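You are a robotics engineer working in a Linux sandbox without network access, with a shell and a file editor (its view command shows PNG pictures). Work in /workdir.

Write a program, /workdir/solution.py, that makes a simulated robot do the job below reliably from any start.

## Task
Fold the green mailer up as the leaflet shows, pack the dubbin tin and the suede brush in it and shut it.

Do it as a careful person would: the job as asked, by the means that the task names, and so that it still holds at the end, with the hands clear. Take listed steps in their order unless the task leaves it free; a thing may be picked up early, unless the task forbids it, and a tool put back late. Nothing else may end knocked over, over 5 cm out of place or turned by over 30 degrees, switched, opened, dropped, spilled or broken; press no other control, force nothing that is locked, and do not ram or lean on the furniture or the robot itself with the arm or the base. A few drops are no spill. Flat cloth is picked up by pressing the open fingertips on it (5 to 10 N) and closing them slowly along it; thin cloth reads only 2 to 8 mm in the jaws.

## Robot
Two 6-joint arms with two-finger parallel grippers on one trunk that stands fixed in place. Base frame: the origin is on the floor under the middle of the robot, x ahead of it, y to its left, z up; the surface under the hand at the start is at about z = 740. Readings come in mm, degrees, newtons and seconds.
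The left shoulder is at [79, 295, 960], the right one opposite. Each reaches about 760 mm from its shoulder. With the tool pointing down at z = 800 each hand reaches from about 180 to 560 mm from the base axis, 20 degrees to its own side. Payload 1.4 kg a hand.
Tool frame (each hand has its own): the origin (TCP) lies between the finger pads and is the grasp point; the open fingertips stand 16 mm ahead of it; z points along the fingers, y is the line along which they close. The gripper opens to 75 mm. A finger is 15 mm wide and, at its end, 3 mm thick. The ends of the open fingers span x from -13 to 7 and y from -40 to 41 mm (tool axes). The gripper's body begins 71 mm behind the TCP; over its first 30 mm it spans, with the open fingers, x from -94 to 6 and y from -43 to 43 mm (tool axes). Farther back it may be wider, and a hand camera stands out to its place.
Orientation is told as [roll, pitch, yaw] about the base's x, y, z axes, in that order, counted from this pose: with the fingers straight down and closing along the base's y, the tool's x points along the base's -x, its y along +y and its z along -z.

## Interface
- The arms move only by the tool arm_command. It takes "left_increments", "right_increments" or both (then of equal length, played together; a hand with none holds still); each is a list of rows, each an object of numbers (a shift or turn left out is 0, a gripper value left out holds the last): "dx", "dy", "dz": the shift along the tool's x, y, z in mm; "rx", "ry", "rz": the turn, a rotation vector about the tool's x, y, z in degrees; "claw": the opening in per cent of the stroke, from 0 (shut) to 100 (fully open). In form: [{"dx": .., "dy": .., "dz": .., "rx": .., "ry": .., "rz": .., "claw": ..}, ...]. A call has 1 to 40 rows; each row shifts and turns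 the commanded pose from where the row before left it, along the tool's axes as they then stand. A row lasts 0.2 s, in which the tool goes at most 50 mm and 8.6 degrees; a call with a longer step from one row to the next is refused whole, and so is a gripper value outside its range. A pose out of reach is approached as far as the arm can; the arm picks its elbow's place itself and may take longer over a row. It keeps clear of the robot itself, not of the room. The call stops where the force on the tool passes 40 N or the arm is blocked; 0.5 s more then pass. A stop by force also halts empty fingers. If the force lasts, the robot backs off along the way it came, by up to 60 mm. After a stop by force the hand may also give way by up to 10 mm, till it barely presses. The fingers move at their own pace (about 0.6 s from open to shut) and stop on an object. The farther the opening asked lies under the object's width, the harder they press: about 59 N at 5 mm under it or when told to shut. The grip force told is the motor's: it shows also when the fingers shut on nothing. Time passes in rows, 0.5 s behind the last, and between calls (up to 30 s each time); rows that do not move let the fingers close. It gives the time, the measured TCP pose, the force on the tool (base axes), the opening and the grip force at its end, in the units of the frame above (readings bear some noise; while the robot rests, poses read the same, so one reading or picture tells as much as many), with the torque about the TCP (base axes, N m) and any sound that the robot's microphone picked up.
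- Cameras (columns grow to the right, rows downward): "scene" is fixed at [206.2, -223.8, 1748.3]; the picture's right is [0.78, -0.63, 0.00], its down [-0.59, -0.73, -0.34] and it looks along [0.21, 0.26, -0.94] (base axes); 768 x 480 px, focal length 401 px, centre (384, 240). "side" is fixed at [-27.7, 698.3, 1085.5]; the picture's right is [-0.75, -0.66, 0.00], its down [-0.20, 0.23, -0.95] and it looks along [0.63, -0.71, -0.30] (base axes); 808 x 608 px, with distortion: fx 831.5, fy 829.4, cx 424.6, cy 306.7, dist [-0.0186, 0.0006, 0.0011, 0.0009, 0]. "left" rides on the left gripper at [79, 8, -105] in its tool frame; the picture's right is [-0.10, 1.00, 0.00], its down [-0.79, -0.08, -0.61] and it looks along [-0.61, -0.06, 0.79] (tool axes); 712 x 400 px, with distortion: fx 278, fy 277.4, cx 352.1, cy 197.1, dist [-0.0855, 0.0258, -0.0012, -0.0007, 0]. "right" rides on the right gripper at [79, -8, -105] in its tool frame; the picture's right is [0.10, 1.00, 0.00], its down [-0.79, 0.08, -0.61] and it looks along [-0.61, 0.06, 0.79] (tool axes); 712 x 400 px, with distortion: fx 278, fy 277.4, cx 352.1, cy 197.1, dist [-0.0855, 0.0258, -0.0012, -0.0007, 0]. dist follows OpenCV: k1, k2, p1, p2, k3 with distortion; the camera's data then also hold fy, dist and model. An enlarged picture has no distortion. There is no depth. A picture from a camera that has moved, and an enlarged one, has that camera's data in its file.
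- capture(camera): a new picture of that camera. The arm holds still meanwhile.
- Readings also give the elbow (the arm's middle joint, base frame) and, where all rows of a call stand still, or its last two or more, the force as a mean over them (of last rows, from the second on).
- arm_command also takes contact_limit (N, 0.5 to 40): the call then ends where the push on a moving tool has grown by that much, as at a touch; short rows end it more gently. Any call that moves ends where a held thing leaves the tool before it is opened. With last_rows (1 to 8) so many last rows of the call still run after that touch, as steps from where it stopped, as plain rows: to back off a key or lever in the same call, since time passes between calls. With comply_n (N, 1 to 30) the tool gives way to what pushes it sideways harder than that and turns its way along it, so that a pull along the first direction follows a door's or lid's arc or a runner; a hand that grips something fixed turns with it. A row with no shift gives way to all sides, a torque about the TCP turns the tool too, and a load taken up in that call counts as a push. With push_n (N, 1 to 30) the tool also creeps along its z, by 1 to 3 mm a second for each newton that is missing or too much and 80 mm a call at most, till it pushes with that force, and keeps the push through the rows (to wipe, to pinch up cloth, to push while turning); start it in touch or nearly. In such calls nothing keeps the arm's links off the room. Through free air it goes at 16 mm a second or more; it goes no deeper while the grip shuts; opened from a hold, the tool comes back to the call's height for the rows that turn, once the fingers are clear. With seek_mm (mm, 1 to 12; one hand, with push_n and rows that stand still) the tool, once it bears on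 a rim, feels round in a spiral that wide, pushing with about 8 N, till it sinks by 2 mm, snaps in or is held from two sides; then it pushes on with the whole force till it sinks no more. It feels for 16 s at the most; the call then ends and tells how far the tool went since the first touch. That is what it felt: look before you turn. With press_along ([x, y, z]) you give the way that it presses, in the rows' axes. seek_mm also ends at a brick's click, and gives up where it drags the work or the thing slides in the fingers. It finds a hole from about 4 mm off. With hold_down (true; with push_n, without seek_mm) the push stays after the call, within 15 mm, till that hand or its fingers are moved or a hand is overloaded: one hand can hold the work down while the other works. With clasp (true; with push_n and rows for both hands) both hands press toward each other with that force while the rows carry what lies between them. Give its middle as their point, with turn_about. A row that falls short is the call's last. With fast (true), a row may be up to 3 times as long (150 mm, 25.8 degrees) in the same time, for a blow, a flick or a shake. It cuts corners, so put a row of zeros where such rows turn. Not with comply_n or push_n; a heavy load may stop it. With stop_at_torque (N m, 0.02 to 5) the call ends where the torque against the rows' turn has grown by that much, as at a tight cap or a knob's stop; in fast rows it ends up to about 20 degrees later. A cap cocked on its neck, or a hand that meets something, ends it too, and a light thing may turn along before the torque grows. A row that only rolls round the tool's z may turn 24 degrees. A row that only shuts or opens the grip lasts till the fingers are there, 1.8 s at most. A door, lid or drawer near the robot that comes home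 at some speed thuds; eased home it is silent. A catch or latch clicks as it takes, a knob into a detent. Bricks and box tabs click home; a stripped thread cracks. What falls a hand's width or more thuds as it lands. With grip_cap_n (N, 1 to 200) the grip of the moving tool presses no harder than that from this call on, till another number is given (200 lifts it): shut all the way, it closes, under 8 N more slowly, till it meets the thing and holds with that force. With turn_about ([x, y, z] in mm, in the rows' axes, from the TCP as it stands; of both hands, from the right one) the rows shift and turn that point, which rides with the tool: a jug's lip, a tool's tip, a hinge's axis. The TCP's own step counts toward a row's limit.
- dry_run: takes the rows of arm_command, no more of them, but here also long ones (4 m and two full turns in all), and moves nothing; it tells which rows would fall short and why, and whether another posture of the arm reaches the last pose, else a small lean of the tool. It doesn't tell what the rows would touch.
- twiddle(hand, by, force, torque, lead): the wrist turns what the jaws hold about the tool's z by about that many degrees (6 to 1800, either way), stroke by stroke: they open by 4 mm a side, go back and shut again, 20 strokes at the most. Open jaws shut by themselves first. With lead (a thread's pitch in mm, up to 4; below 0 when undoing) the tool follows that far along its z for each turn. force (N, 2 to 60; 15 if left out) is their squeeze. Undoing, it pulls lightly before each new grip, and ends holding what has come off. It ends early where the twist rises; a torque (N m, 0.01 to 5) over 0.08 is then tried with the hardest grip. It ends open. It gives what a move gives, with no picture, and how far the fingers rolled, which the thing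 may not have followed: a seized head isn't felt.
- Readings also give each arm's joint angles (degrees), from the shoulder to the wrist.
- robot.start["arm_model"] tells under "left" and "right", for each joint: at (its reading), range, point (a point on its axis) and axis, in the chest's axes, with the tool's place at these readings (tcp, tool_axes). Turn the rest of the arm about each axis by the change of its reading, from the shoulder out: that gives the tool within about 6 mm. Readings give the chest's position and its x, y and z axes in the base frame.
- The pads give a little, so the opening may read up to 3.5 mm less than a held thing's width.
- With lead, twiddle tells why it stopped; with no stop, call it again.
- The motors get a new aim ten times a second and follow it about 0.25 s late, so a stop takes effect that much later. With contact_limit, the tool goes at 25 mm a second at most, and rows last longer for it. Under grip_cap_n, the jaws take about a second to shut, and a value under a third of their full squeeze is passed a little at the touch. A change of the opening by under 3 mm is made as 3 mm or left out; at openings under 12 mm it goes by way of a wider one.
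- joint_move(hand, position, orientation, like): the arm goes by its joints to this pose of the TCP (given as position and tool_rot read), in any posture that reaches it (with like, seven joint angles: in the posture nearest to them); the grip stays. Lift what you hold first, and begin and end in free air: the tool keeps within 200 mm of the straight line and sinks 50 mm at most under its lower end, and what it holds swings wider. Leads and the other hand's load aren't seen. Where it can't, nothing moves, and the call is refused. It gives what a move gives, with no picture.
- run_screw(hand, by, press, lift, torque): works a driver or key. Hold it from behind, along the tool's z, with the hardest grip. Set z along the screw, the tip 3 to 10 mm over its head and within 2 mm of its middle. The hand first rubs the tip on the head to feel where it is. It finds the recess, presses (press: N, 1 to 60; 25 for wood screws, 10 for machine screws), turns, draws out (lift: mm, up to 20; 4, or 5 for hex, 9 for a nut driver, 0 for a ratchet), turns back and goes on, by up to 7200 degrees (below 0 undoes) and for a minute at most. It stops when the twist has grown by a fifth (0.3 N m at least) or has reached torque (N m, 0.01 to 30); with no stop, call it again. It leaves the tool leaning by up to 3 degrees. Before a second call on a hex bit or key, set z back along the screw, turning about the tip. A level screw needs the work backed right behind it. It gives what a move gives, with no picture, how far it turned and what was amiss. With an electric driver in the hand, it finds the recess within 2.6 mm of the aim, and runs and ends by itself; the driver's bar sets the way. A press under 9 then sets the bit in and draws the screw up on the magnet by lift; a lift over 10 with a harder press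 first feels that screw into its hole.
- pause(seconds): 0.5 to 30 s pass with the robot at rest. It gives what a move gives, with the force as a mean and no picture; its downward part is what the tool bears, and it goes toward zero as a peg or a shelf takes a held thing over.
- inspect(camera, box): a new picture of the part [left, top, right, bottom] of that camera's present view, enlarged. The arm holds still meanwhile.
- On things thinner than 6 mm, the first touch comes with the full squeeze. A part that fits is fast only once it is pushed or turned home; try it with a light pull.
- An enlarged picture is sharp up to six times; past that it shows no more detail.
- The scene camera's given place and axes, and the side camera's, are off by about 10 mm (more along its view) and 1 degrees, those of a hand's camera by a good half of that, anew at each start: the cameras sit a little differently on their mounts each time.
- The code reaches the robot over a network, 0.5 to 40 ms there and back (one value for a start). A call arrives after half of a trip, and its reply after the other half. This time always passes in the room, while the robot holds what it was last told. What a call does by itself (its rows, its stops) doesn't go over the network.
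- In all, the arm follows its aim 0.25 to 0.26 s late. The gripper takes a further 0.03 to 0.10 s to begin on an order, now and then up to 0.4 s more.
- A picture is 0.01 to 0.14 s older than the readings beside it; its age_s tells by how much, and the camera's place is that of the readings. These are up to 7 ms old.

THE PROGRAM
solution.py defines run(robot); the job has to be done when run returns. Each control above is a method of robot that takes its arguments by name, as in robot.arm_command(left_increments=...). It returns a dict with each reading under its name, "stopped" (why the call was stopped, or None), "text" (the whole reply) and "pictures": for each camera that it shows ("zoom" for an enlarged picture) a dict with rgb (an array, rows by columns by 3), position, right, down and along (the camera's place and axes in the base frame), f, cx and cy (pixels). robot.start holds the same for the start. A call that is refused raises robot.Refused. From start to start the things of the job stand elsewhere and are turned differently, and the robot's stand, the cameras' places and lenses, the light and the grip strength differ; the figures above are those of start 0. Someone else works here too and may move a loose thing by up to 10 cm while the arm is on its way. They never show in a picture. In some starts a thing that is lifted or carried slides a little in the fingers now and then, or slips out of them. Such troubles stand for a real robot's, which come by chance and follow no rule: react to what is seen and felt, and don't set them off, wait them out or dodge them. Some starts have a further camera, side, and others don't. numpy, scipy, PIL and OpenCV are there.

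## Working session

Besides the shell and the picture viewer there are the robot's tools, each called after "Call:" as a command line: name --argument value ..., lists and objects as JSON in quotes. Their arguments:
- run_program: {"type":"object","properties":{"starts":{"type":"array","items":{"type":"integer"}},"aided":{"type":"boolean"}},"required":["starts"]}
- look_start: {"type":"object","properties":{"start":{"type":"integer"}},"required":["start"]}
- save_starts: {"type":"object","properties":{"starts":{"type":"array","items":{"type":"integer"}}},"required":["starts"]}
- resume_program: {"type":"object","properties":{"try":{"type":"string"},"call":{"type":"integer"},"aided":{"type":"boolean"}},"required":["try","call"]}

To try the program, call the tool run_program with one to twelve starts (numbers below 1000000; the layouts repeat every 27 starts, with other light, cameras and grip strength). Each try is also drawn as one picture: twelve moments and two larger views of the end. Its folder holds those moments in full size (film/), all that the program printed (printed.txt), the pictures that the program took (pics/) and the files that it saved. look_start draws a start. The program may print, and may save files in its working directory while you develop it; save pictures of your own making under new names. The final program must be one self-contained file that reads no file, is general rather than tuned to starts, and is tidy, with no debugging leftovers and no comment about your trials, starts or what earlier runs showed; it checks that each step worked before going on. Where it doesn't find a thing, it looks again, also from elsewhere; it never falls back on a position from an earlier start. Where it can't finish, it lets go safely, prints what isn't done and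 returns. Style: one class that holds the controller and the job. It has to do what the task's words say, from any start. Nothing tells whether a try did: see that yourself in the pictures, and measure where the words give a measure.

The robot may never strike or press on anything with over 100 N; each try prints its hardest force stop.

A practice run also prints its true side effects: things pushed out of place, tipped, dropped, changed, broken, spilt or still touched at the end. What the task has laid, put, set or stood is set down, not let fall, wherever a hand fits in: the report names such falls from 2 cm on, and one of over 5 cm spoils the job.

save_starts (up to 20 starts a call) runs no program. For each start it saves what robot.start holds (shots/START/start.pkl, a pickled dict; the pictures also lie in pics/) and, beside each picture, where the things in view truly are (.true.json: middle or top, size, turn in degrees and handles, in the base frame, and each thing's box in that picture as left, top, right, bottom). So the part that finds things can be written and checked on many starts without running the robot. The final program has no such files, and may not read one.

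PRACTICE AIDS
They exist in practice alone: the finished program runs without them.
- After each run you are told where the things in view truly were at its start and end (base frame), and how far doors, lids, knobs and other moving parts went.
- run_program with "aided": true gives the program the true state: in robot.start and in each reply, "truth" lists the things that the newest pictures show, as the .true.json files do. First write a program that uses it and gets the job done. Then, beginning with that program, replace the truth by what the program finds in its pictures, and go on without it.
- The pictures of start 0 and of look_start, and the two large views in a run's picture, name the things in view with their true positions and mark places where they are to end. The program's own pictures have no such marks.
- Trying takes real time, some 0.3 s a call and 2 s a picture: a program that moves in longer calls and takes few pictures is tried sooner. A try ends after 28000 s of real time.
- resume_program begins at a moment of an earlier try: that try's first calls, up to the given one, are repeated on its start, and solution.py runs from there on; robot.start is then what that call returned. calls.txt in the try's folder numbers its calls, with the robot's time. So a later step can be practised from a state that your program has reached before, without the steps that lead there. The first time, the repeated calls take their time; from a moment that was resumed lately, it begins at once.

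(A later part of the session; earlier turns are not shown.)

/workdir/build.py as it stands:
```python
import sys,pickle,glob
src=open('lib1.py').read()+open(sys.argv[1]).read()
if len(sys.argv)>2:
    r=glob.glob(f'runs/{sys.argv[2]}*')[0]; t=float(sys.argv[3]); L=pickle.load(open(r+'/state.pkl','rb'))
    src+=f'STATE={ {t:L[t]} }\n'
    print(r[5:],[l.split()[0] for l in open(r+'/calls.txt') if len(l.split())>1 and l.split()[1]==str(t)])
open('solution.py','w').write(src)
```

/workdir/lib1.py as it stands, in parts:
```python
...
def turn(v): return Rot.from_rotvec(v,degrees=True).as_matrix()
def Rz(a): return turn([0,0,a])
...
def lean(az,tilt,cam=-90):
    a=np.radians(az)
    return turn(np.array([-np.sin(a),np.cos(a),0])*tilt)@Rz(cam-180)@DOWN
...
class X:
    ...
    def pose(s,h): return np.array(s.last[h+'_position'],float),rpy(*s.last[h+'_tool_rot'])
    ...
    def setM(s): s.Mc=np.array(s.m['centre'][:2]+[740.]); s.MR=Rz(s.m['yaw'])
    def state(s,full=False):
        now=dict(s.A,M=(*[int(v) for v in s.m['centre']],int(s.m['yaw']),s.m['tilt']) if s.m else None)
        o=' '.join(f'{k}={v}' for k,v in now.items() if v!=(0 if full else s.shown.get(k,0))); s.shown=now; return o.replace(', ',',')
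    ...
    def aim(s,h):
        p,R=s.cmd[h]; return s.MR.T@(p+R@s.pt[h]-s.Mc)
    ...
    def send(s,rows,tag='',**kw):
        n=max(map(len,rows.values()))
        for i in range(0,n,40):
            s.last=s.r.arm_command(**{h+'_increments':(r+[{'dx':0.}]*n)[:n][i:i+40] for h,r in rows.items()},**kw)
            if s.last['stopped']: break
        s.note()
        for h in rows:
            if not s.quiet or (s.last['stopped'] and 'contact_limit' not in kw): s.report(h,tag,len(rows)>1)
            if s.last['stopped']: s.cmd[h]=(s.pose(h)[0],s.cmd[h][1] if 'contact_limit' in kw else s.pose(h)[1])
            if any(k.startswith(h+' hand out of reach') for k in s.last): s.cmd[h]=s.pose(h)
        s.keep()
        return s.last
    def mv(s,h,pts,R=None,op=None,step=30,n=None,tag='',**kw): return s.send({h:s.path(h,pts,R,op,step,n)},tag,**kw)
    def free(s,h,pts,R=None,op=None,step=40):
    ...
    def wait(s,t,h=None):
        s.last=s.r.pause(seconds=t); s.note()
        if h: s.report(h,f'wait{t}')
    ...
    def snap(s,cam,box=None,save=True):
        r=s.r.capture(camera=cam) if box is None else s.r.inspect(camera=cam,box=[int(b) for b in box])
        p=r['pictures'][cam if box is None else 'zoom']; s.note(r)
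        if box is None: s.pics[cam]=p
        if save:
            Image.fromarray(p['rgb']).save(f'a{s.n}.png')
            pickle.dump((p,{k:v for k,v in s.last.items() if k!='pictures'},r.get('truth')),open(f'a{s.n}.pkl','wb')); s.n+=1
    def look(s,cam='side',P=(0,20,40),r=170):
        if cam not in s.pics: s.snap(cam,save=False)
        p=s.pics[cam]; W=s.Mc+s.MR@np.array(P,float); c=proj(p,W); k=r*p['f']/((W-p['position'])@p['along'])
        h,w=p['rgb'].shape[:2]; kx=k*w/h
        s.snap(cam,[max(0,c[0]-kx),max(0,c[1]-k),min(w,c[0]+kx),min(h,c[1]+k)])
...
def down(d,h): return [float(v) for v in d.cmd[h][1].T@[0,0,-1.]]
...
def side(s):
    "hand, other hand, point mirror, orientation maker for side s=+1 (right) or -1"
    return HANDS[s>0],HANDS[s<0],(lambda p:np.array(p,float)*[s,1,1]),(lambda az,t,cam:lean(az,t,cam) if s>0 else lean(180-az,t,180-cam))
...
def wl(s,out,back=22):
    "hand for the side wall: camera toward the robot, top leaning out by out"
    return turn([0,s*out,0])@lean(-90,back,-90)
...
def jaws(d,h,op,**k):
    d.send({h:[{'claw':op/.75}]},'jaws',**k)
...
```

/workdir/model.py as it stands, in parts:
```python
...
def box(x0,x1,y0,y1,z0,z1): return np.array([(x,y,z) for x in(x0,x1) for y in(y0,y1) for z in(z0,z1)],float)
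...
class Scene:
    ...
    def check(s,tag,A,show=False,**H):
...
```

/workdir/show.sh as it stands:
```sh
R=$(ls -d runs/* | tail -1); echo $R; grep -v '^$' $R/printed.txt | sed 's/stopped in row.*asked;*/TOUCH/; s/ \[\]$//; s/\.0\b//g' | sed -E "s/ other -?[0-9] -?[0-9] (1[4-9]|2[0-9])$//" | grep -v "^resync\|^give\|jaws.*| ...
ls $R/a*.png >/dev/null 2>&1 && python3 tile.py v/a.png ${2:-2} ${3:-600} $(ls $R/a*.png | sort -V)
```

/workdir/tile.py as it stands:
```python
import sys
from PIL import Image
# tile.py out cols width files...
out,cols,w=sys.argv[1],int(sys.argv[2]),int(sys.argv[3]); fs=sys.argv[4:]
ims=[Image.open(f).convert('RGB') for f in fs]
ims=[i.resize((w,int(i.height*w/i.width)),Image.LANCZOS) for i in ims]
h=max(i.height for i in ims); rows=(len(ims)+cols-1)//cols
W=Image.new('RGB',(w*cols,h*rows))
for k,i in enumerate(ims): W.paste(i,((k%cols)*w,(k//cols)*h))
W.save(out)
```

```bash
cd /workdir && cat >> lib1.py <<'E'
def pack(d,h,name,az,op,x,y,zg):
    t=d.T[name]; R=wl(1,0,33); d.pt[h]=TIP
    d.Mc=np.array(t['centre'][:2]+[740.]); d.MR=Rz(az+90); jaws(d,h,75)
    d.free(h,[[0,-20,120],[0,4,50]],R); d.mv(h,[0,4,zg],step=10,tag='down'); d.mv(h,d.aim(h),op=0,n=6,grip_cap_n=20,tag='grip')
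    d.mv(h,[0,4,110],tag='lift'); d.setM(); d.free(h,[[x,y-30,130],[x,y+4,85]],R); d.snap(h); d.setM(); print(d.T[name])
    d.mv(h,[x,y+4,40],step=10,tag='in'); d.mv(h,[x,y+4,0],step=4,contact_limit=4,tag='set')
    jaws(d,h,op); d.mv(h,[[x,y,50],[x,y-30,130]],tag='up'); d.snap(h); print(d.MR.T@(np.array(d.T[name]['centre'])-d.Mc),d.T[name]['yaw'])
    s=1 if h=='right' else -1; d.free(h,[s*190,-30,140])
def wing(d,s):
    h,o,P,L=side(s); d.pt[h]=d.pt[o]=TIP; jaws(d,o,28); jaws(d,h,0)
    d.free(o,[P([-120,-40,120]),P([-85,-20,65])],wl(-s,0,35)); d.mv(o,P([-85,-20,30]),step=10); d.mv(o,d.aim(o),op=0,n=6,grip_cap_n=20,tag='grip')
    d.mv(o,d.aim(o)+[0,0,-3],n=2,tag='hold')
    d.free(h,[P([190,0,110]),P([170,95,95]),P([104,88,90])],L(-32,58,-122)); d.snap(h,save=False); d.setM()
    for p in ((102,46,88),(94,30,88),(76,31,89),(62,40,90),(50,52,90)): d.mv(h,P(p),step=10,tag='w')
    d.snap(h); d.wait(6,h); d.mv(h,[P([76,20,90]),P([120,10,95]),P([190,-20,120])],step=20,tag='rel')
    jaws(d,o,28); d.mv(o,[P([-85,-25,70]),P([-130,-50,110]),P([-190,-30,130])],tag='up')
def ridge(th): return np.array([0,53.5-103.5*np.cos(np.radians(th)),50.6+103.5*np.sin(np.radians(th))])
def tuckpt(th,t,r,out=0):
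    a=np.radians(th-t); return ridge(th)+r*np.array([0,-np.cos(a),np.sin(a)])+out*np.array([0,np.sin(a),np.cos(a)])
def tuck1(d,h='right'):
    R=lambda t:lean(-90,t,0)@turn([0,-8,0]); X=np.array([10,0,0]); d.pt[h]=TIP; jaws(d,h,60)
    d.free(h,[[100,-20,200],X+tuckpt(94,26,60)+[0,12,0]],R(24)); d.snap(h); d.setM()
    d.mv(h,X+tuckpt(94,26,16)+[0,5,0],step=10,tag='over'); d.mv(h,X+tuckpt(94,26,16),op=0,n=6,grip_cap_n=20,tag='grip')
    for W in (((97,40),(100,60)),((102,80),(104,98))):
        d.mv(h,[X+tuckpt(a,t,16)-[0,0,3] for a,t in W],[R(90-a+t) for a,t in W],step=10,tag='bend')
    d.snap(h); d.wait(6,h)
    for W in (((90,82),(75,67)),((60,52),),((42,32),)):
        d.mv(h,[X+tuckpt(a,t,16)-[0,0,3] for a,t in W],[R(90-a+t) for a,t in W],step=10,tag='lower')
    d.snap(h); d.wait(5,h); d.mv(h,X+tuckpt(58,48,16),R(80),tag='back'); jaws(d,h,40); d.mv(h,d.aim(h)+[0,-50,10],tag='off'); d.look('side',(0,0,70),120)
E
cat > e5.py <<'E'
def go(d):
    d.snap('scene',save=False); d.setM(); T=dict(d.T)
    pack(d,'right','suede brush',-90,44,36,0,11); d.T=T
    pack(d,'left','dubbin tin',180,64,-28,4,8)
    wing(d,1); wing(d,-1); tuck1(d)
E
tail -3 runs/053_start1/calls.txt; python3 build.py e5.py 053 $(python3 -c "import pickle;print(max(pickle.load(open('runs/053_start1/state.pkl','rb'))))")
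```

```text
309 487.7 s arm_command
310 487.7 s capture
311 487.7 s inspect
053_start1 ['309', '310', '311']
```

Call:
resume_program --try "053_start1" --call 309 --aided true

```text
start 1: the program ran to its end; ended at 620 s after 91 calls; force stops 0; side effects: none; picture: runs/054_start1/film.png
truly, at the start (base frame, mm): green mailer middle [440.0, 87.0, 741.0], turned -177.0 degrees; dubbin tin middle [496.0, 318.0, 750.0], turned -97.0 degrees; green mailer inside top [440.0, 83.0, 743.0], turned -177.0 degrees; suede brush middle [582.0, -161.0, 752.0], turned -90.0 degrees; boot stud middle [458.0, -550.0, 870.0], turned -90.0 degrees; scrap tray middle [410.0, -415.0, 752.0], turned -90.0 degrees; worn stud middle [502.0, -550.0, 866.0], turned -90.0 degrees; green mailer tuck flap middle [453.0, -140.0, 741.0], turned to -0.0 degrees (shut 90.0, open 0.0); green mailer right lid wing middle [355.0, -74.0, 741.0], turned to 0.0 degrees (shut 90.0, open 0.0); green mailer right front ear middle [328.0, 157.0, 741.0], turned to -0.0 degrees (shut 90.0, open 0.0); green mailer lid middle [449.0, -67.0, 741.0], turned to -0.0 degrees (shut 90.0, open 0.0)
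truly, at the end (base frame, mm): green mailer middle [357.0, 371.0, 741.0], turned 87.0 degrees; dubbin tin middle [534.0, 350.0, 750.0], turned -78.0 degrees; green mailer inside top [353.0, 371.0, 743.0], turned 87.0 degrees; suede brush middle [402.0, 78.0, 752.0], turned 170.0 degrees; green mailer left front ear middle [383.0, 285.0, 765.0], turned to 89.5 degrees (shut 90.0, open 0.0); green mailer left wall top middle [353.0, 286.0, 791.0], turned to 80.5 degrees (shut 90.0, open 0.0); green mailer left outer wall middle [353.0, 283.0, 766.0], turned to 89.5 degrees (shut 90.0, open 0.0); green mailer left inner wall middle [353.0, 290.0, 768.0], turned to 98.5 degrees (shut 90.0, open 0.0); green mailer left lid wing middle [301.0, 279.0, 844.0], turned to -0.8 degrees (shut 90.0, open 0.0); green mailer left back ear middle [323.0, 287.0, 765.0], turned to 89.5 degrees (shut 90.0, open 0.0); green mailer front wall middle [411.0, 368.0, 766.0], turned to 90.4 degrees (shut 90.0, open 0.0); green mailer lid middle [306.0, 374.0, 842.0], turned to 1.5 degrees (shut 90.0, open 0.0); green mailer tuck flap middle [305.0, 374.0, 915.0], turned to -10.1 degrees (shut 90.0, open 0.0); green mailer back wall middle [304.0, 374.0, 766.0], turned to 90.4 degrees (shut 90.0, open 0.0); green mailer right wall top middle [361.0, 456.0, 791.0], turned to 80.1 degrees (shut 90.0, open 0.0); green mailer right inner wall middle [361.0, 452.0, 768.0], turned to 98.9 degrees (shut 90.0, open 0.0)
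truly, parts that move: green mailer tuck flap turns from 90 (shut) to 0 (open) degrees: -0 at the start, -11.7 to -0 on the way, -10.1 at the end; green mailer right lid wing turns from 90 (shut) to 0 (open) degrees: 0 at the start, -2.6 to 12.1 on the way, 1.5 at the end; green mailer right front ear turns from 90 (shut) to 0 (open) degrees: -0 at the start, -0 to 90 on the way, 89.5 at the end; green mailer lid turns from 90 (shut) to 0 (open) degrees: -0 at the start, -6.6 to 16.1 on the way, 1.5 at the end; green mailer right wall top turns from 90 (shut) to 0 (open) degrees: 88 at the start, 72.9 to 99.4 on the way, 80.1 at the end; green mailer right inner wall turns from 90 (shut) to 0 (open) degrees: 8.9 at the start, 8.9 to 107.4 on the way, 98.9 at the end; green mailer right outer wall turns from 90 (shut) to 0 (open) degrees: 90.4 at the start, 89.5 to 90.5 on the way, 89.5 at the end; green mailer left inner wall turns from 90 (shut) to 0 (open) degrees: 98.6 at the start, 98.5 to 98.6 on the way, 98.5 at the end
```

```bash
cd /workdir && sh show.sh 170 3 480
```

```text
runs/054_start1
restored
[488.9] jaws r at -176 -36 127.6 e(1 -3 2) F(1 -0 -1) op75 | lid=-4 tuck=-7 rfe=90 lbe=90 rbe=90 LO=90 LT=80 LI=99 RO=90 RT=80 RI=99 lw=-1 rw=-2 M=(432,-8,741,-91,0) 
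[497.4] down r at -4 3 12.7 e(4 1 -2) F(-2 -0 0) op75 | B=89 
[502.1] grip r at -0 4 12.6 e(0 -0 -2) F(4 -0 5) op34 |  
[503.6] lift r at -1 3 104 e(1 1 6) F(-1 -1 -0) op34 |   right hand out of reach, approached as far as the arm can: row 4 (row 
{'name': 'suede brush', 'centre': [430, -46, 822], 'size': [95, 34, 24], 'yaw': -179, 'tilt': 2, 'foot_top_z': [808, 835]}
[513.1] in r at 26 15 52.7 e(10 -11 -13) F(4 -2 7) op34 | lid=10 tuck=-11 rw=8 B=91 F=89 M=(464,225,742,-135,0) 
[514.2] set r at 24 16 52.3 e(12 -12 -52) F(0 -0 3) op34 | lid=16 tuck=-12 rw=12 M=(466,225,745,-136,4) stopped i
[515.2] jaws r at 24 15 53.2 e(1 -0 -1) F(1 -1 1) op44 | lid=8 tuck=-10 rw=2 M=(476,230,741,-143,0) 
[516.5] up r at 34 -33 126.3 e(2 3 4) F(0 -0 -0) op44 | lid=4 
[35.2 17.8 12. ] 170
[527.7] down l at 1 4 7.7 e(-1 0 0) F(-0 1 2) op75 | lfe=90 
[533.8] grip l at 1 7 8.2 e(-1 -3 -0) F(0 -1 1) op2 | lid=2 LI=98 B=90 F=91 M=(429,265,742,178,0) 
[535.1] lift l at -1 9 107.2 e(1 -5 3) F(0 0 -2) op2 | F=90 M=(431,267,838,179,1) 
{'name': 'dubbin tin', 'centre': [534, 350, 750], 'size': [54, 54, 20], 'yaw': -78, 'tilt': 0, 'foot_top_z': [740, 760]}
[541.4] in l at -31 7 37.1 e(3 1 3) F(1 -2 -1) op2 | M=(356,373,769,88,2) 
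[543.6] set l at -33 5 13.5 e(5 3 -14) F(0 -3 -0) op2 | M=(358,372,746,88,2) stopped i
[544.8] jaws l at -32 5 13.6 e(-0 1 -0) F(-0 2 0) op64 | M=(357,371,741,87,0) 
[546.3] up l at -25 -32 129 e(-3 6 1) F(0 -0 -1) op64 |  
[  24.3 -119.9   10. ] -78
[556.5]  l at -161 -32 126 e(76 12 -96) F(-1 -1 0) op28 |   left hand out of reach, approached as far as the arm can: row 2 (row 2
[559.4] grip l at -161 -32 125.5 e(0 0 1) F(1 -1 1) op0 |  
[560.3] hold l at -161 -32 123.3 e(0 0 -0) F(-0 -0 1) op0 |  
[563.2] w r at -266 6 138.1 e(368 40 -50) F(-7 1 3) op0 |   right hand out of reach, approached as far as the arm can: row 1 (row  other 7 -2 -2
[563.9] w r at -266 6 137.9 e(360 24 -50) F(-7 1 3) op0 |   right hand out of reach, approached as far as the arm can: row 1 (row  other 6 -1 -2
[564.7] w r at -266 7 137.8 e(342 24 -49) F(-7 2 3) op0 |   right hand out of reach, approached as far as the arm can: row 1 (row  other 6 -1 -2
[565.4] w r at -265 8 137.4 e(327 32 -47) F(-6 1 3) op0 |   right hand out of reach, approached as far as the arm can: row 1 (row  other 6 -1 -2
[566.1] w r at -264 8 136.9 e(314 44 -47) F(-6 1 3) op0 |   right hand out of reach, approached as far as the arm can: row 1 (row  other 5 -1 -2
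[572.8] wait6 r at -264 8 136.5 e(-0 -0 0) F(-6 2 4) op0 |   other 7 -1 -2
[573.5] rel r at -264 8 136.5 e(454 -28 -17) F(-6 2 3) op0 |   right hand out of reach, approached as far as the arm can: row 1 (row  other 8 -1 -3
[574.5] jaws l at -185 -105 116.7 e(-11 14 6) F(6 -6 -1) op28 |   other -7 4 3
[575.2] up l at -182 -101 114.1 e(-8 71 16) F(4 -9 2) op28 |   left hand out of reach, approached as far as the arm can: row 1 (row 1 other -4 6 -1
[576.1] jaws r at -261 14 134.4 e(-3 -5 2) F(-5 3 1) op28 |   other 7 -7 -1
[578.2] jaws l at -178 -95 112.8 e(-5 -5 1) F(5 -2 -2) op0 |   other -5 0 2
[579.7]  r at -261 12 133.8 e(346 -32 -104) F(-7 2 1) op28 |   right hand out of reach, approached as far as the arm can: row 1 (row  other 8 -3 -1
[582.8] grip r at -257 14 134.7 e(-4 -3 -1) F(-4 3 2) op0 |   other 5 -3 -2
[583.7] hold r at -257 15 134.1 e(-4 -3 -3) F(-4 3 6) op0 |   other 4 -3 -4
[585.4] w l at -171 -97 111.4 e(69 143 -23) F(12 -14 3) op0 |   left hand out of reach, approached as far as the arm can: row 1 (row 1 other -10 9 -2
[586.1] w l at -172 -97 110.6 e(78 127 -23) F(10 -9 -2) op0 |   left hand out of reach, approached as far as the arm can: row 1 (row 1 other -7 6 3
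[587.1] w l at -174 -95 109.7 e(98 126 -21) F(6 -8 -3) op0 |   left hand out of reach, approached as far as the arm can: row 1 (row 1 other -2 5 4
[587.8] w l at -175 -94 109 e(113 134 -19) F(6 -10 -2) op0 |   left hand out of reach, approached as far as the arm can: row 1 (row 1 other -2 5 3
[588.5] w l at -175 -94 109 e(125 146 -19) F(5 -10 -3) op0 |   left hand out of reach, approached as far as the arm can: row 1 (row 1 other -3 5 3
[595.2] wait6 l at -175 -94 109.3 e(0 -0 -0) F(5 -8 -3) op0 |   other -3 5 3
[595.9] rel l at -174 -92 108.5 e(-16 72 12) F(5 -12 -3) op0 |   left hand out of reach, approached as far as the arm can: row 1 (row 1 other -2 5 3
[596.9] jaws r at -270 22 130 e(9 -10 1) F(-4 2 3) op28 |   other 6 -8 -4
[597.6] up r at -270 22 130 e(460 -52 -0) F(-4 3 3) op28 |   right hand out of reach, approached as far as the arm can: row 1 (row  other 7 -8 -3
[598.5] jaws r at -274 20 130.7 e(4 2 -1) F(-12 5 0) op60 |   other 9 -6 -1
[600.2] over r at -274 20 130.9 e(284 40 38) F(-11 5 2) op60 |   right hand out of reach, approached as far as the arm can: row 1 (row  other 9 -5 -2
[601.2] grip r at -272 23 131.4 e(282 32 37) F(-10 6 3) op43 |   right hand out of reach, approached as far as the arm can: row 1 (row  other 10 -6 -4
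[602.2] bend r at -269 23 130.9 e(279 36 29) F(-8 7 -0) op27 |   right hand out of reach, approached as far as the arm can: row 1 (row  other 8 -6 -0
[603] bend r at -267 25 131.5 e(277 38 18) F(-8 9 -0) op15 |   right hand out of reach, approached as far as the arm can: row 1 (row  other 7 -8 -1
[609.8] wait6 r at -265 26 131.1 e(-2 -1 0) F(-4 6 3) op0 |   other 5 -8 -2
[610.5] lower r at -265 26 131.1 e(275 -15 19) F(-4 5 3) op0 |   right hand out of reach, approached as far as the arm can: row 1 (row  other 6 -7 -4
[611.2] lower r at -265 26 131.1 e(275 -40 8) F(-4 6 3) op0 |   right hand out of reach, approached as far as the arm can: row 1 (row  other 5 -8 -3
[612] lower r at -265 26 131.2 e(275 -65 -12) F(-5 6 3) op0 |   right hand out of reach, approached as far as the arm can: row 1 (row  other 5 -7 -4
[617.7] wait5 r at -265 26 131.2 e(-0 0 0) F(-3 5 4) op0 |   other 6 -8 -2
[618.4] back r at -265 26 131.2 e(275 -43 10) F(-5 7 3) op0 |   right hand out of reach, approached as far as the arm can: row 1 (row  other 5 -6 -4
[619.3] jaws r at -271 21 131.1 e(6 5 0) F(-8 4 2) op40 |   other 9 -6 -1
[620] off r at -271 21 131.1 e(6 -45 10) F(-8 4 1) op40 |   right hand out of reach, approached as far as the arm can: row 1 (row  other 9 -5 -1
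END lid=2 tuck=-10 rfe=90 lbe=90 rbe=90 LO=90 LT=80 LI=98 RO=90 RT=80 RI=99 lw=-1 rw=2 B=90 F=90 lfe=90 M=(357,371,741,87,0)
```

View /workdir/v/a.png

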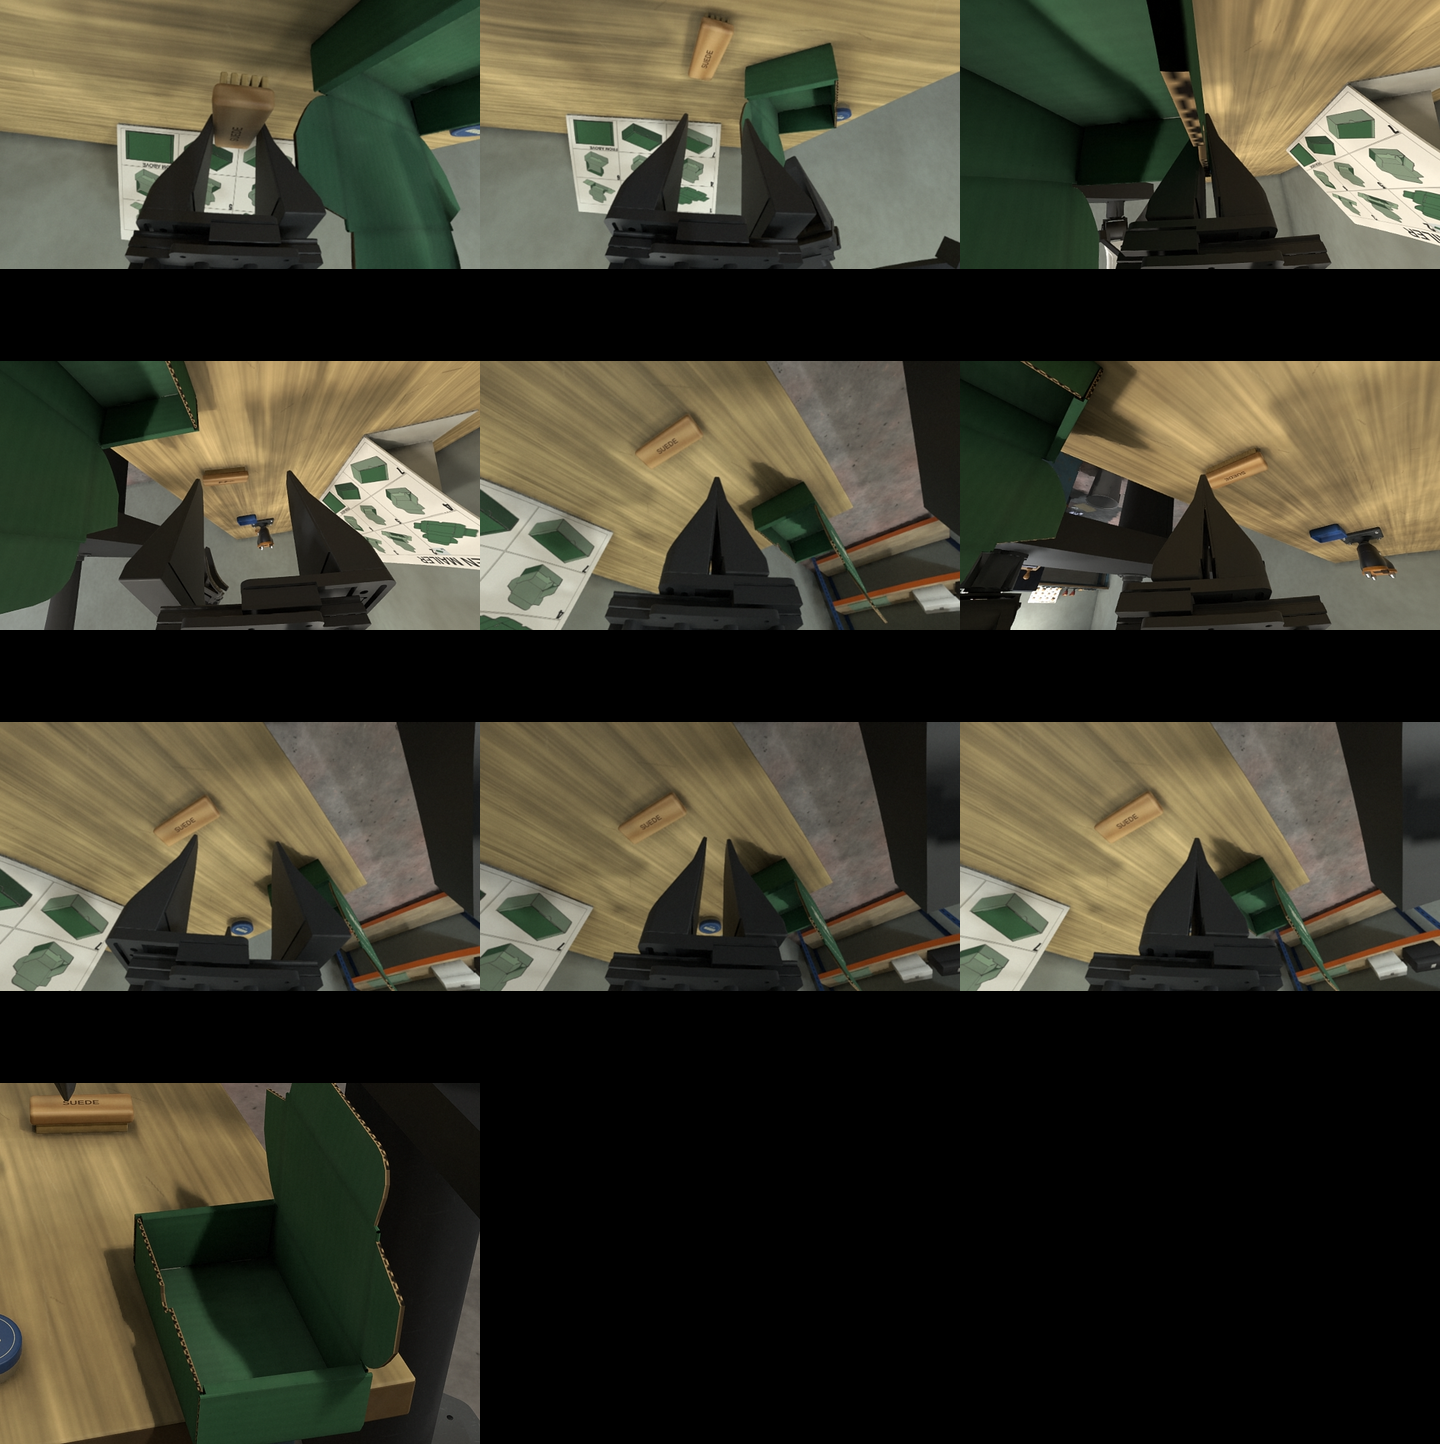

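```bash
cd /workdir && python3 - <<'E'
s=open('lib1.py').read()
s=s.replace("            if any(k.startswith(h+' hand out of reach') for k in s.last): s.cmd[h]=s.pose(h)\n","            if any(k.startswith(h+' hand out of reach') for k in s.last):\n                s.cmd[h]=s.pose(h); s.short=getattr(s,'short',0)+1\n                if s.short>3: raise RuntimeError('short')\n")
s=s.replace("d.mv(h,[0,4,110],tag='lift'); d.setM(); d.free(h,[[x,y-30,130],[x,y+4,85]],R)","d.mv(h,[0,4,70],tag='lift'); d.setM(); s=1 if h=='right' else -1; d.mv(h,[s*250,d.aim(h)[1],80]); d.free(h,[s*250,-20,100],R); d.free(h,[[s*120,y-20,100],[x,y-10,100],[x,y+4,85]],R)")
open('lib1.py','w').write(s)
E
python3 build.py e5.py 053 487.7
```

```text
053_start1 ['309', '310', '311']
```

Call:
resume_program --try "053_start1" --call 309 --aided true

```text
start 1: the program ran to its end; ended at 656 s after 100 calls; force stops 0; side effects: care box flap is still touched; picture: runs/055_start1/film.png
truly, at the start (base frame, mm): green mailer middle [440.0, 87.0, 741.0], turned -177.0 degrees; dubbin tin middle [496.0, 318.0, 750.0], turned -97.0 degrees; green mailer inside top [440.0, 83.0, 743.0], turned -177.0 degrees; suede brush middle [582.0, -161.0, 752.0], turned -90.0 degrees; boot stud middle [458.0, -550.0, 870.0], turned -90.0 degrees; scrap tray middle [410.0, -415.0, 752.0], turned -90.0 degrees; worn stud middle [502.0, -550.0, 866.0], turned -90.0 degrees; green mailer tuck flap middle [453.0, -140.0, 741.0], turned to -0.0 degrees (shut 90.0, open 0.0); green mailer right lid wing middle [355.0, -74.0, 741.0], turned to 0.0 degrees (shut 90.0, open 0.0); green mailer right front ear middle [328.0, 157.0, 741.0], turned to -0.0 degrees (shut 90.0, open 0.0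); green mailer lid middle [449.0, -67.0, 741.0], turned to -0.0 degrees (shut 90.0, open 0.0)
truly, at the end (base frame, mm): green mailer middle [485.0, -2.0, 784.0], turned -84.0 degrees; dubbin tin middle [457.0, 28.0, 770.0], turned -87.0 degrees; green mailer inside top [486.0, -2.0, 788.0], turned -84.0 degrees; suede brush middle [475.0, -43.0, 788.0], turned -174.0 degrees; green mailer tuck flap middle [363.0, -14.0, 903.0], turned to 13.6 degrees (shut 90.0, open 0.0); green mailer lid middle [430.0, -7.0, 877.0], turned to 10.5 degrees (shut 90.0, open 0.0); green mailer left lid wing middle [418.0, 86.0, 874.0], turned to 10.0 degrees (shut 90.0, open 0.0); green mailer right lid wing middle [437.0, -102.0, 875.0], turned to 7.7 degrees (shut 90.0, open 0.0); green mailer left wall top middle [437.0, 79.0, 813.0], turned to 85.8 degrees (shut 90.0, open 0.0); green mailer left outer wall middle [456.0, 84.0, 798.0], turned to 89.4 degrees (shut 90.0, open 0.0); green mailer left inner wall middle [456.0, 77.0, 799.0], turned to 93.3 degrees (shut 90.0, open 0.0); green mailer left front ear middle [439.0, 79.0, 773.0], turned to 89.4 degrees (shut 90.0, open 0.0); green mailer right wall top middle [454.0, -91.0, 813.0], turned to 84.4 degrees (shut 90.0, open 0.0); green mailer front wall middle [433.0, -7.0, 755.0], turned to 89.5 degrees (shut 90.0, open 0.0); green mailer back wall middle [497.0, -1.0, 841.0], turned to 91.5 degrees (shut 90.0, open 0.0); green mailer right inner wall middle [472.0, -85.0, 799.0], turned to 94.7 degrees (shut 90.0, open 0.0)
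truly, parts that move: green mailer tuck flap turns from 90 (shut) to 0 (open) degrees: -0 at the start, -7.2 to 41.6 on the way, 13.6 at the end; green mailer right lid wing turns from 90 (shut) to 0 (open) degrees: 0 at the start, -1.5 to 25.7 on the way, 7.7 at the end; green mailer right front ear turns from 90 (shut) to 0 (open) degrees: -0 at the start, -0 to 89.5 on the way, 89.4 at the end; green mailer lid turns from 90 (shut) to 0 (open) degrees: -0 at the start, -4 to 37.1 on the way, 10.5 at the end; green mailer left lid wing turns from 90 (shut) to 0 (open) degrees: -0.8 at the start, -0.8 to 29.1 on the way, 10 at the end; green mailer right wall top turns from 90 (shut) to 0 (open) degrees: 80.1 at the start, 80.1 to 84.4 on the way, 84.4 at the end; green mailer left wall top turns from 90 (shut) to 0 (open) degrees: 80.5 at the start, 80.5 to 85.8 on the way, 85.8 at the end; green mailer right outer wall turns from 90 (shut) to 0 (open) degrees: 89.5 at the start, 89.4 to 90.5 on the way, 89.4 at the end
```

```bash
cd /workdir && sh show.sh 170 3 480
```

```text
runs/055_start1
restored
[488.9] jaws r at -176 -36 127.6 e(2 -3 2) F(1 0 -1) op75 | lid=-4 rfe=90 lbe=90 rbe=90 LO=90 LT=80 LI=99 RO=90 RT=80 RI=99 lw=-1 rw=-2 M=(432,-8,741,-91,0) 
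[496.2] down r at -1 2 14.5 e(1 2 -3) F(-3 0 1) op75 | B=89 
[500.9] grip r at 4 3 13.7 e(-4 1 -3) F(1 -0 0) op34 |  
[502.6] lift r at -1 2 69.2 e(1 2 1) F(-1 -1 -1) op34 |  
[503.9]  r at 254 158 79.4 e(-4 -5 1) F(0 -2 0) op34 | F=89 tuck=-7 
{'name': 'suede brush', 'centre': [429, -47, 824], 'size': [95, 34, 24], 'yaw': -178, 'tilt': 2, 'foot_top_z': [810, 838]}
[512] in r at 38 2 45.2 e(-2 2 -5) F(-0 -0 1) op34 |  
[514.4] set r at 36 6 18.8 e(0 -2 -19) F(1 -2 2) op34 |  stopped i
[516.9] up r at 32 -25 127.9 e(4 -5 2) F(-1 1 -2) op44 |  
[39.   1.7 15. ] -178
[526.2] down l at -2 2 12.1 e(2 2 -4) F(0 -0 1) op75 |  
[529.5] grip l at -3 5 12.1 e(3 -1 -4) F(1 -2 2) op53 |  
[531] lift l at -3 8 72.7 e(3 -4 -3) F(0 -0 -1) op53 |  
[532.1]  l at -252 67 82.4 e(2 -5 -2) F(0 -1 -1) op53 |  
{'name': 'dubbin tin', 'centre': [436, 21, 821], 'size': [54, 54, 20], 'yaw': -97, 'tilt': 1, 'foot_top_z': [810, 831]}
[542.5] in l at -31 4 39.2 e(3 4 1) F(-1 -2 0) op53 | lfe=90 
[544.7] set l at -30 7 17.1 e(2 1 -17) F(-1 -1 -1) op53 |  stopped i
[547.5] up l at -20 -22 126.8 e(-8 -4 3) F(-0 0 -0) op64 |  
[-31.    2.5  13. ] -97
[558.9]  l at -86 -20 29.6 e(1 0 0) F(1 -0 -0) op28 |  
[561.8] grip l at -85 -19 30 e(-0 -1 0) F(0 1 1) op9 | LT=81 LI=100 M=(432,-7,742,-92,0) 
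[562.7] hold l at -84 -19 29.3 e(-1 -1 -2) F(-2 -1 7) op9 | M=(433,-7,742,-92,0) 
[568.9] w r at 108 50 81.4 e(-6 -4 7) F(1 3 -2) op0 | lid=9 rw=9 B=90 M=(432,-8,742,-93,0)  other -2 -2 7
[569.8] w r at 102 38 81.4 e(-8 -8 7) F(4 4 -2) op0 | lid=13 rw=25 M=(431,-8,742,-93,0)  other -2 -3 9
[570.7] w r at 87 43 85.2 e(-11 -12 4) F(4 2 0) op0 | lid=17 LI=99 M=(432,-8,741,-93,0)  other -1 -4 9
[571.7] w r at 68 51 90 e(-6 -11 0) F(4 -0 2) op0 | rw=26 M=(432,-7,741,-93,0)  other -2 -3 8
[572.6] w r at 56 59 90.3 e(-6 -7 -0) F(1 -2 1) op0 | lid=16 rw=24  other -2 -3 8
[579.3] wait6 r at 55 59 90.1 e(-5 -7 -0) F(2 -1 1) op0 |   other -3 -3 8
[582] rel r at 195 -12 117.1 e(-5 -8 3) F(0 1 -1) op0 | lid=4 RT=81 rw=11 B=91 M=(427,-13,741,-96,0)  other 0 -2 8
[583.1] jaws l at -83 -19 27.7 e(-2 -4 -1) F(-1 -1 0) op28 | LI=98 
[585.2] up l at -189 -26 129.1 e(-1 -4 1) F(0 1 -1) op28 | RI=98 
[593.6]  r at 89 -21 26.8 e(-4 1 3) F(-0 1 1) op28 |  
[596.5] grip r at 86 -19 27.2 e(-1 -1 3) F(1 0 4) op9 | lid=3 RI=99 M=(422,-13,742,-90,1) 
[597.4] hold r at 87 -19 26.9 e(-2 -1 0) F(1 -1 7) op9 |  
[602.7] w l at -105 49 83.8 e(3 -3 4) F(-0 5 -3) op0 | lid=9 lw=12 rw=10 M=(420,-11,742,-89,1)  other 1 -1 5
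[603.6] w l at -100 39 82.9 e(6 -9 5) F(-2 5 -2) op0 | lw=27 M=(419,-11,742,-89,1)  other 0 -2 7
[604.6] w l at -84 43 87.2 e(8 -12 2) F(-6 3 0) op0 | lid=12 lw=28 rw=4 M=(418,-12,742,-88,0)  other 2 -1 7
[605.5] w l at -70 51 90 e(8 -11 0) F(-8 1 2) op0 | lw=29 M=(420,-15,741,-89,0)  other 3 -3 8
[606.4] w l at -54 61 92.2 e(4 -9 -2) F(-4 -0 1) op0 | rw=5 M=(420,-16,741,-89,0)  other 2 -4 9
[613.1] wait6 l at -53 61 92.2 e(3 -9 -2) F(-4 1 2) op0 |   other 2 -3 9
[615.9] rel l at -191 -16 121 e(1 -4 -1) F(0 1 -2) op0 | lid=4 lw=13 rw=8 M=(416,-9,741,-87,0)  other 0 -5 6
[616.8] jaws r at 79 -11 25.8 e(-0 -1 1) F(0 -1 2) op28 | RI=98 
[618.9] up r at 194 -24 127.1 e(-4 -6 3) F(-0 1 -1) op28 |  
[627.7] over r at 12 58 167.7 e(-2 2 1) F(0 -0 1) op60 |  
[633] grip r at 11 53 163 e(-1 2 6) F(-1 2 -1) op2 | lid=12 B=90 tuck=9 M=(443,-8,742,-87,0) 
[634.7] bend r at 11 55 150.6 e(-1 4 9) F(-1 2 1) op2 | lid=28 LT=82 lw=12 F=90 tuck=18 M=(473,-3,742,-82,0) 
[636.4] bend r at 8 63 140.6 e(2 -0 9) F(0 -1 1) op2 | lid=37 LT=86 LI=93 RO=89 RT=84 RI=95 lw=7 rw=4 tuck=42 lfe=89 M=(503,3,746,-81,3) 
[643.1] wait6 r at 9 64 146.2 e(1 -1 3) F(0 -1 2) op2 | lid=35 rfe=89 lw=9 rw=6 tuck=41 M=(511,2,751,-81,7) 
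[645] lower r at 11 13 149.5 e(-1 -3 0) F(1 2 -1) op2 | lid=34 LO=89 lw=10 rw=8 B=91 tuck=22 M=(504,1,768,-82,26) 
[646.1] lower r at 13 -12 143.7 e(-3 -2 -4) F(1 0 3) op2 | tuck=14 M=(498,0,775,-83,35) 
[647.4] lower r at 14 -37 128.2 e(-4 -3 -9) F(2 -1 3) op2 | lid=36 lw=9 rw=6 tuck=2 M=(491,-2,779,-84,44) 
[653.2] wait5 r at 14 -37 127.7 e(-4 -2 -8) F(2 -0 4) op2 | lw=8 B=92 M=(490,-2,779,-85,44) 
[654.1] back r at 14 -17 143.8 e(-4 0 -3) F(1 -0 1) op2 | lid=31 lw=10 rw=8 tuck=12 M=(495,-1,774,-84,38) 
[655] jaws r at 12 -17 141.4 e(-2 -0 -0) F(1 -1 -1) op40 | lid=21 tuck=13 M=(494,-1,776,-84,40) 
[655.9] off r at 6 -64 149 e(4 -3 2) F(-0 1 -1) op40 | lid=10 tuck=14 M=(485,-2,784,-84,53) 
END lid=10 rfe=89 lbe=90 rbe=90 LO=89 LT=86 LI=93 RO=89 RT=84 RI=95 lw=10 rw=8 B=92 F=90 tuck=14 lfe=89 M=(485,-2,784,-84,53)
```

```bash
cd /workdir
cat > m2.py <<'E'
from model import *
S=Scene(432,-8,-91); A=dict(F=89,B=89,lid=-2,tuck=0,lfe=90,rfe=90,lbe=90,rbe=90,LO=90,LT=80,LI=99,RO=90,RT=80,RI=99)
for sk in (20,30):
 for t in (0,10,75,82):
  for up in ((0,45) if t<20 else (0,)):
    a=np.radians(t); p=np.array([0,58,154])+(12+up)*np.array([0,-np.sin(a),np.cos(a)])
    S.check(f'tuck {t} {sk} {up}',dict(A,rw=85,lw=85,tuck=t),False,right=(p,lean(-90,t,0)@turn([0,-sk,0]),3))
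for w,p in((0,(-104,85,115)),(90,(-80,26,115)),(150,(-48,42,115))):
  S.check('wing',dict(A,rw=88,lw=w,tuck=8),w==150,right=((0,56,166),lean(-90,8,0)@turn([0,-25,0]),3),left=(p,lean(212,58,302),0))
E
python3 m2.py
```

```text
tuck 0 20 0
  r q=[ 32  63  22  84  73 -55]  low=186upper f-0/tuck:0 f+0/tuck:4 f-0/lid:12 f+0/lid:13
tuck 0 20 45
  r q=[ 32  71  20  88  73 -55] UNREACH 111 low=185upper f-0/tuck:13 f+0/tuck:14
tuck 10 20 0
  r q=[ 34  44  58  58  79 -55]  low=194upper f-0/tuck:0 f+0/tuck:4 f+0/lid:13 f-0/lid:13
tuck 10 20 45
  r q=[ 35  43  49  68  80 -54]  low=195upper f-0/tuck:13 f+0/tuck:14
tuck 75 20 0
  r q=[ 49  33 130 -57 118 -77]  low=135body f-0/tuck:0 f+1/tuck:2 f+0/lid:12 f-0/lid:12
tuck 82 20 0
  r q=[ 50  39 131 -72 120 -83]  low=125body f-0/tuck:0 f+1/tuck:2 f+0/lid:12 f-0/lid:12
tuck 0 30 0
  r q=[ 29  49  50  65  64 -56]  low=192upper f-0/tuck:0 f+0/tuck:4 f+0/lid:12 f-0/lid:12
tuck 0 30 45
  r q=[ 29  54  30  80  64 -56]  low=190upper f-0/tuck:12 f+0/tuck:13
tuck 10 30 0
  r q=[ 31  37  71  47  70 -56]  low=197upper f-0/tuck:0 f+0/tuck:4 f+0/lid:12 f-0/lid:12
tuck 10 30 45
  r q=[ 32  35  64  56  70 -56]  low=199upper f+0/tuck:13 f-0/tuck:13
tuck 75 30 0
  r q=[ 45  31 136 -64 104 -79]  low=134body f-0/tuck:0 f+0/tuck:3 f+0/lid:11 f-0/lid:11
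tuck 82 30 0
  r q=[ 45  38 136 -77 106 -84]  low=124body f-0/tuck:0 f+0/tuck:3 f+0/lid:11 f-0/lid:11
wing
  r q=[ 32  42  61  56  74 -55]  low=195upper f-0/tuck:0 f+1/tuck:4 f+0/lid:12 f-0/lid:12
  l q=[  7  37 108 -10  48  56]  low=121body f+1/lw:8 f-1/lw:8
  LR []
wing
  r q=[ 32  42  61  56  74 -55]  low=195upper f-0/tuck:0 f+1/tuck:4 f+0/lid:12 f-0/lid:12
  l q=[ 12  28 125 -20  51  60]  low=121body f+0/lw:0 f-0/lw:0
  LR []
wing
  r q=[ 32  42  61  56  74 -55]  low=195upper f-0/tuck:0 f+1/tuck:4 f+0/lid:12 f-0/lid:12
  l q=[ 16  32 119 -20  55  64]  low=121body f+0/lw:0 f-0/lw:0 f-0/lid:1 f+0/lid:3
  LR []
```

```bash
cd /workdir && cat >> lib1.py <<'E'
def TR(s,t): return lean(-90,t,0 if s>0 else 180)@turn([0,-25,0])
def griplid(d,s,th):
    h,o,P,L=side(s); d.pt[h]=TIP; jaws(d,h,60); g=tuckpt(th,th-80,12)
    d.free(h,[P([150,-20,200]),g+P([20,-6,45])],TR(s,10)); d.snap(h)
    d.mv(h,g,step=10,tag='over'); d.mv(h,g,op=0,n=6,grip_cap_n=50,tag='grip'); d.mv(h,g,n=4,push_n=5,press_along=down(d,h),hold_down=True,tag='press')
def droplid(d,s):
    h,o,P,L=side(s); jaws(d,h,50); d.mv(h,d.aim(h)+P([25,-6,50]),n=3,tag='up'); d.cmd[h]=d.pose(h); d.free(h,[P([150,-20,200]),P([200,-20,150])],L(-32,40,-90))
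def wing(d,s):
    h,o,P,L=side(s); d.pt[h]=TIP; jaws(d,h,0)
    d.free(h,[P([190,0,120]),P([170,95,115]),P([104,88,116])],L(-32,58,-122))
    for p in ((104,45,118),(100,28,118),(86,20,118),(62,26,118),(46,42,118),(42,56,118)): d.mv(h,P(p),step=10,tag='w')
    d.snap(h); d.wait(6,h); d.mv(h,[P([70,15,118]),P([120,5,118]),P([190,-20,130])],step=20,tag='rel')
def tuck1(d,s):
    h,o,P,L=side(s)
    for a,t in ((92,30),(94,50),(96,70),(98,88)):
        R=TR(s,90-a+t); d.mv(h,tuckpt(a,t,12),R,step=10,tag='bend',push_n=6,press_along=[float(v) for v in TR(s,80-a+t).T@[0,0,-1.]])
    d.snap(h); d.wait(6,h); d.mv(h,tuckpt(88,55,12),TR(s,57),tag='back'); jaws(d,h,40); d.mv(h,d.aim(h)+[15,-40,25],tag='off'); d.cmd[h]=d.pose(h); d.look('side',(0,0,90),130)
E
cat > e5.py <<'E'
def go(d):
    d.snap('scene',save=False); d.setM()
    griplid(d,-1,92); wing(d,1); droplid(d,-1); d.setM(); griplid(d,1,90); wing(d,-1); tuck1(d,1)
E
grep -n "" runs/055_start1/calls.txt | awk '$2>546 && $2<553'
```

```text
347:347 547.5 s arm_command
348:348 547.5 s capture
349:349 549.2 s arm_command
350:350 550.4 s arm_command
```

```bash
cd /workdir && python3 build.py e5.py 055 550.4
```

```text
055_start1 ['350']
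```

Call:
resume_program --try "055_start1" --call 350 --aided true

```text
start 1: the program ran to its end; ended at 644 s after 56 calls; force stops 0; side effects: none; picture: runs/056_start1/film.png
truly, at the start (base frame, mm): green mailer middle [440.0, 87.0, 741.0], turned -177.0 degrees; dubbin tin middle [496.0, 318.0, 750.0], turned -97.0 degrees; green mailer inside top [440.0, 83.0, 743.0], turned -177.0 degrees; suede brush middle [582.0, -161.0, 752.0], turned -90.0 degrees; boot stud middle [458.0, -550.0, 870.0], turned -90.0 degrees; scrap tray middle [410.0, -415.0, 752.0], turned -90.0 degrees; worn stud middle [502.0, -550.0, 866.0], turned -90.0 degrees; green mailer tuck flap middle [453.0, -140.0, 741.0], turned to -0.0 degrees (shut 90.0, open 0.0); green mailer right lid wing middle [355.0, -74.0, 741.0], turned to 0.0 degrees (shut 90.0, open 0.0); green mailer right front ear middle [328.0, 157.0, 741.0], turned to -0.0 degrees (shut 90.0, open 0.0); green mailer lid middle [449.0, -67.0, 741.0], turned to -0.0 degrees (shut 90.0, open 0.0)
truly, at the end (base frame, mm): green mailer middle [601.0, -5.0, 741.0], turned -90.0 degrees; dubbin tin middle [577.0, 27.0, 753.0], turned -95.0 degrees; green mailer inside top [605.0, -5.0, 743.0], turned -90.0 degrees; suede brush middle [596.0, -46.0, 755.0], turned -178.0 degrees; green mailer tuck flap middle [605.0, -5.0, 905.0], turned to -0.8 degrees (shut 90.0, open 0.0); green mailer front wall middle [547.0, -5.0, 766.0], turned to 89.5 degrees (shut 90.0, open 0.0); green mailer right lid wing middle [616.0, -82.0, 833.0], turned to 91.4 degrees (shut 90.0, open 0.0); green mailer lid middle [633.0, -5.0, 838.0], turned to 22.3 degrees (shut 90.0, open 0.0); green mailer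 right front ear middle [569.0, -90.0, 765.0], turned to 89.5 degrees (shut 90.0, open 0.0); green mailer right wall top middle [600.0, -90.0, 791.0], turned to 80.2 degrees (shut 90.0, open 0.0); green mailer left lid wing middle [617.0, 71.0, 833.0], turned to 94.3 degrees (shut 90.0, open 0.0); green mailer left front ear middle [570.0, 80.0, 765.0], turned to 89.5 degrees (shut 90.0, open 0.0); green mailer right inner wall middle [600.0, -86.0, 768.0], turned to 98.9 degrees (shut 90.0, open 0.0); green mailer right outer wall middle [600.0, -94.0, 766.0], turned to 89.5 degrees (shut 90.0, open 0.0); green mailer left wall top middle [601.0, 80.0, 791.0], turned to 80.5 degrees (shut 90.0, open 0.0); green mailer left outer wall middle [601.0, 84.0, 766.0], turned to 89.5 degrees (shut 90.0, open 0.0)
truly, parts that move: green mailer tuck flap turns from 90 (shut) to 0 (open) degrees: -0 at the start, -8.5 to 15.2 on the way, -0.8 at the end; green mailer right lid wing turns from 90 (shut) to 0 (open) degrees: 0 at the start, -1.5 to 155.8 on the way, 91.4 at the end; green mailer right front ear turns from 90 (shut) to 0 (open) degrees: -0 at the start, -0 to 89.5 on the way, 89.5 at the end; green mailer lid turns from 90 (shut) to 0 (open) degrees: -0 at the start, -4.4 to 56.1 on the way, 22.3 at the end; green mailer left lid wing turns from 90 (shut) to 0 (open) degrees: -0.8 at the start, -0.8 to 159.8 on the way, 94.3 at the end; green mailer right wall top turns from 90 (shut) to 0 (open) degrees: 80.1 at the start, 80.1 to 80.2 on the way, 80.2 at the end; green mailer left wall top turns from 90 (shut) to 0 (open) degrees: 80.5 at the start, 80.5 to 80.5 on the way, 80.5 at the end; green mailer right outer wall turns from 90 (shut) to 0 (open) degrees: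 89.5 at the start, 89.5 to 89.5 on the way, 89.5 at the end
```

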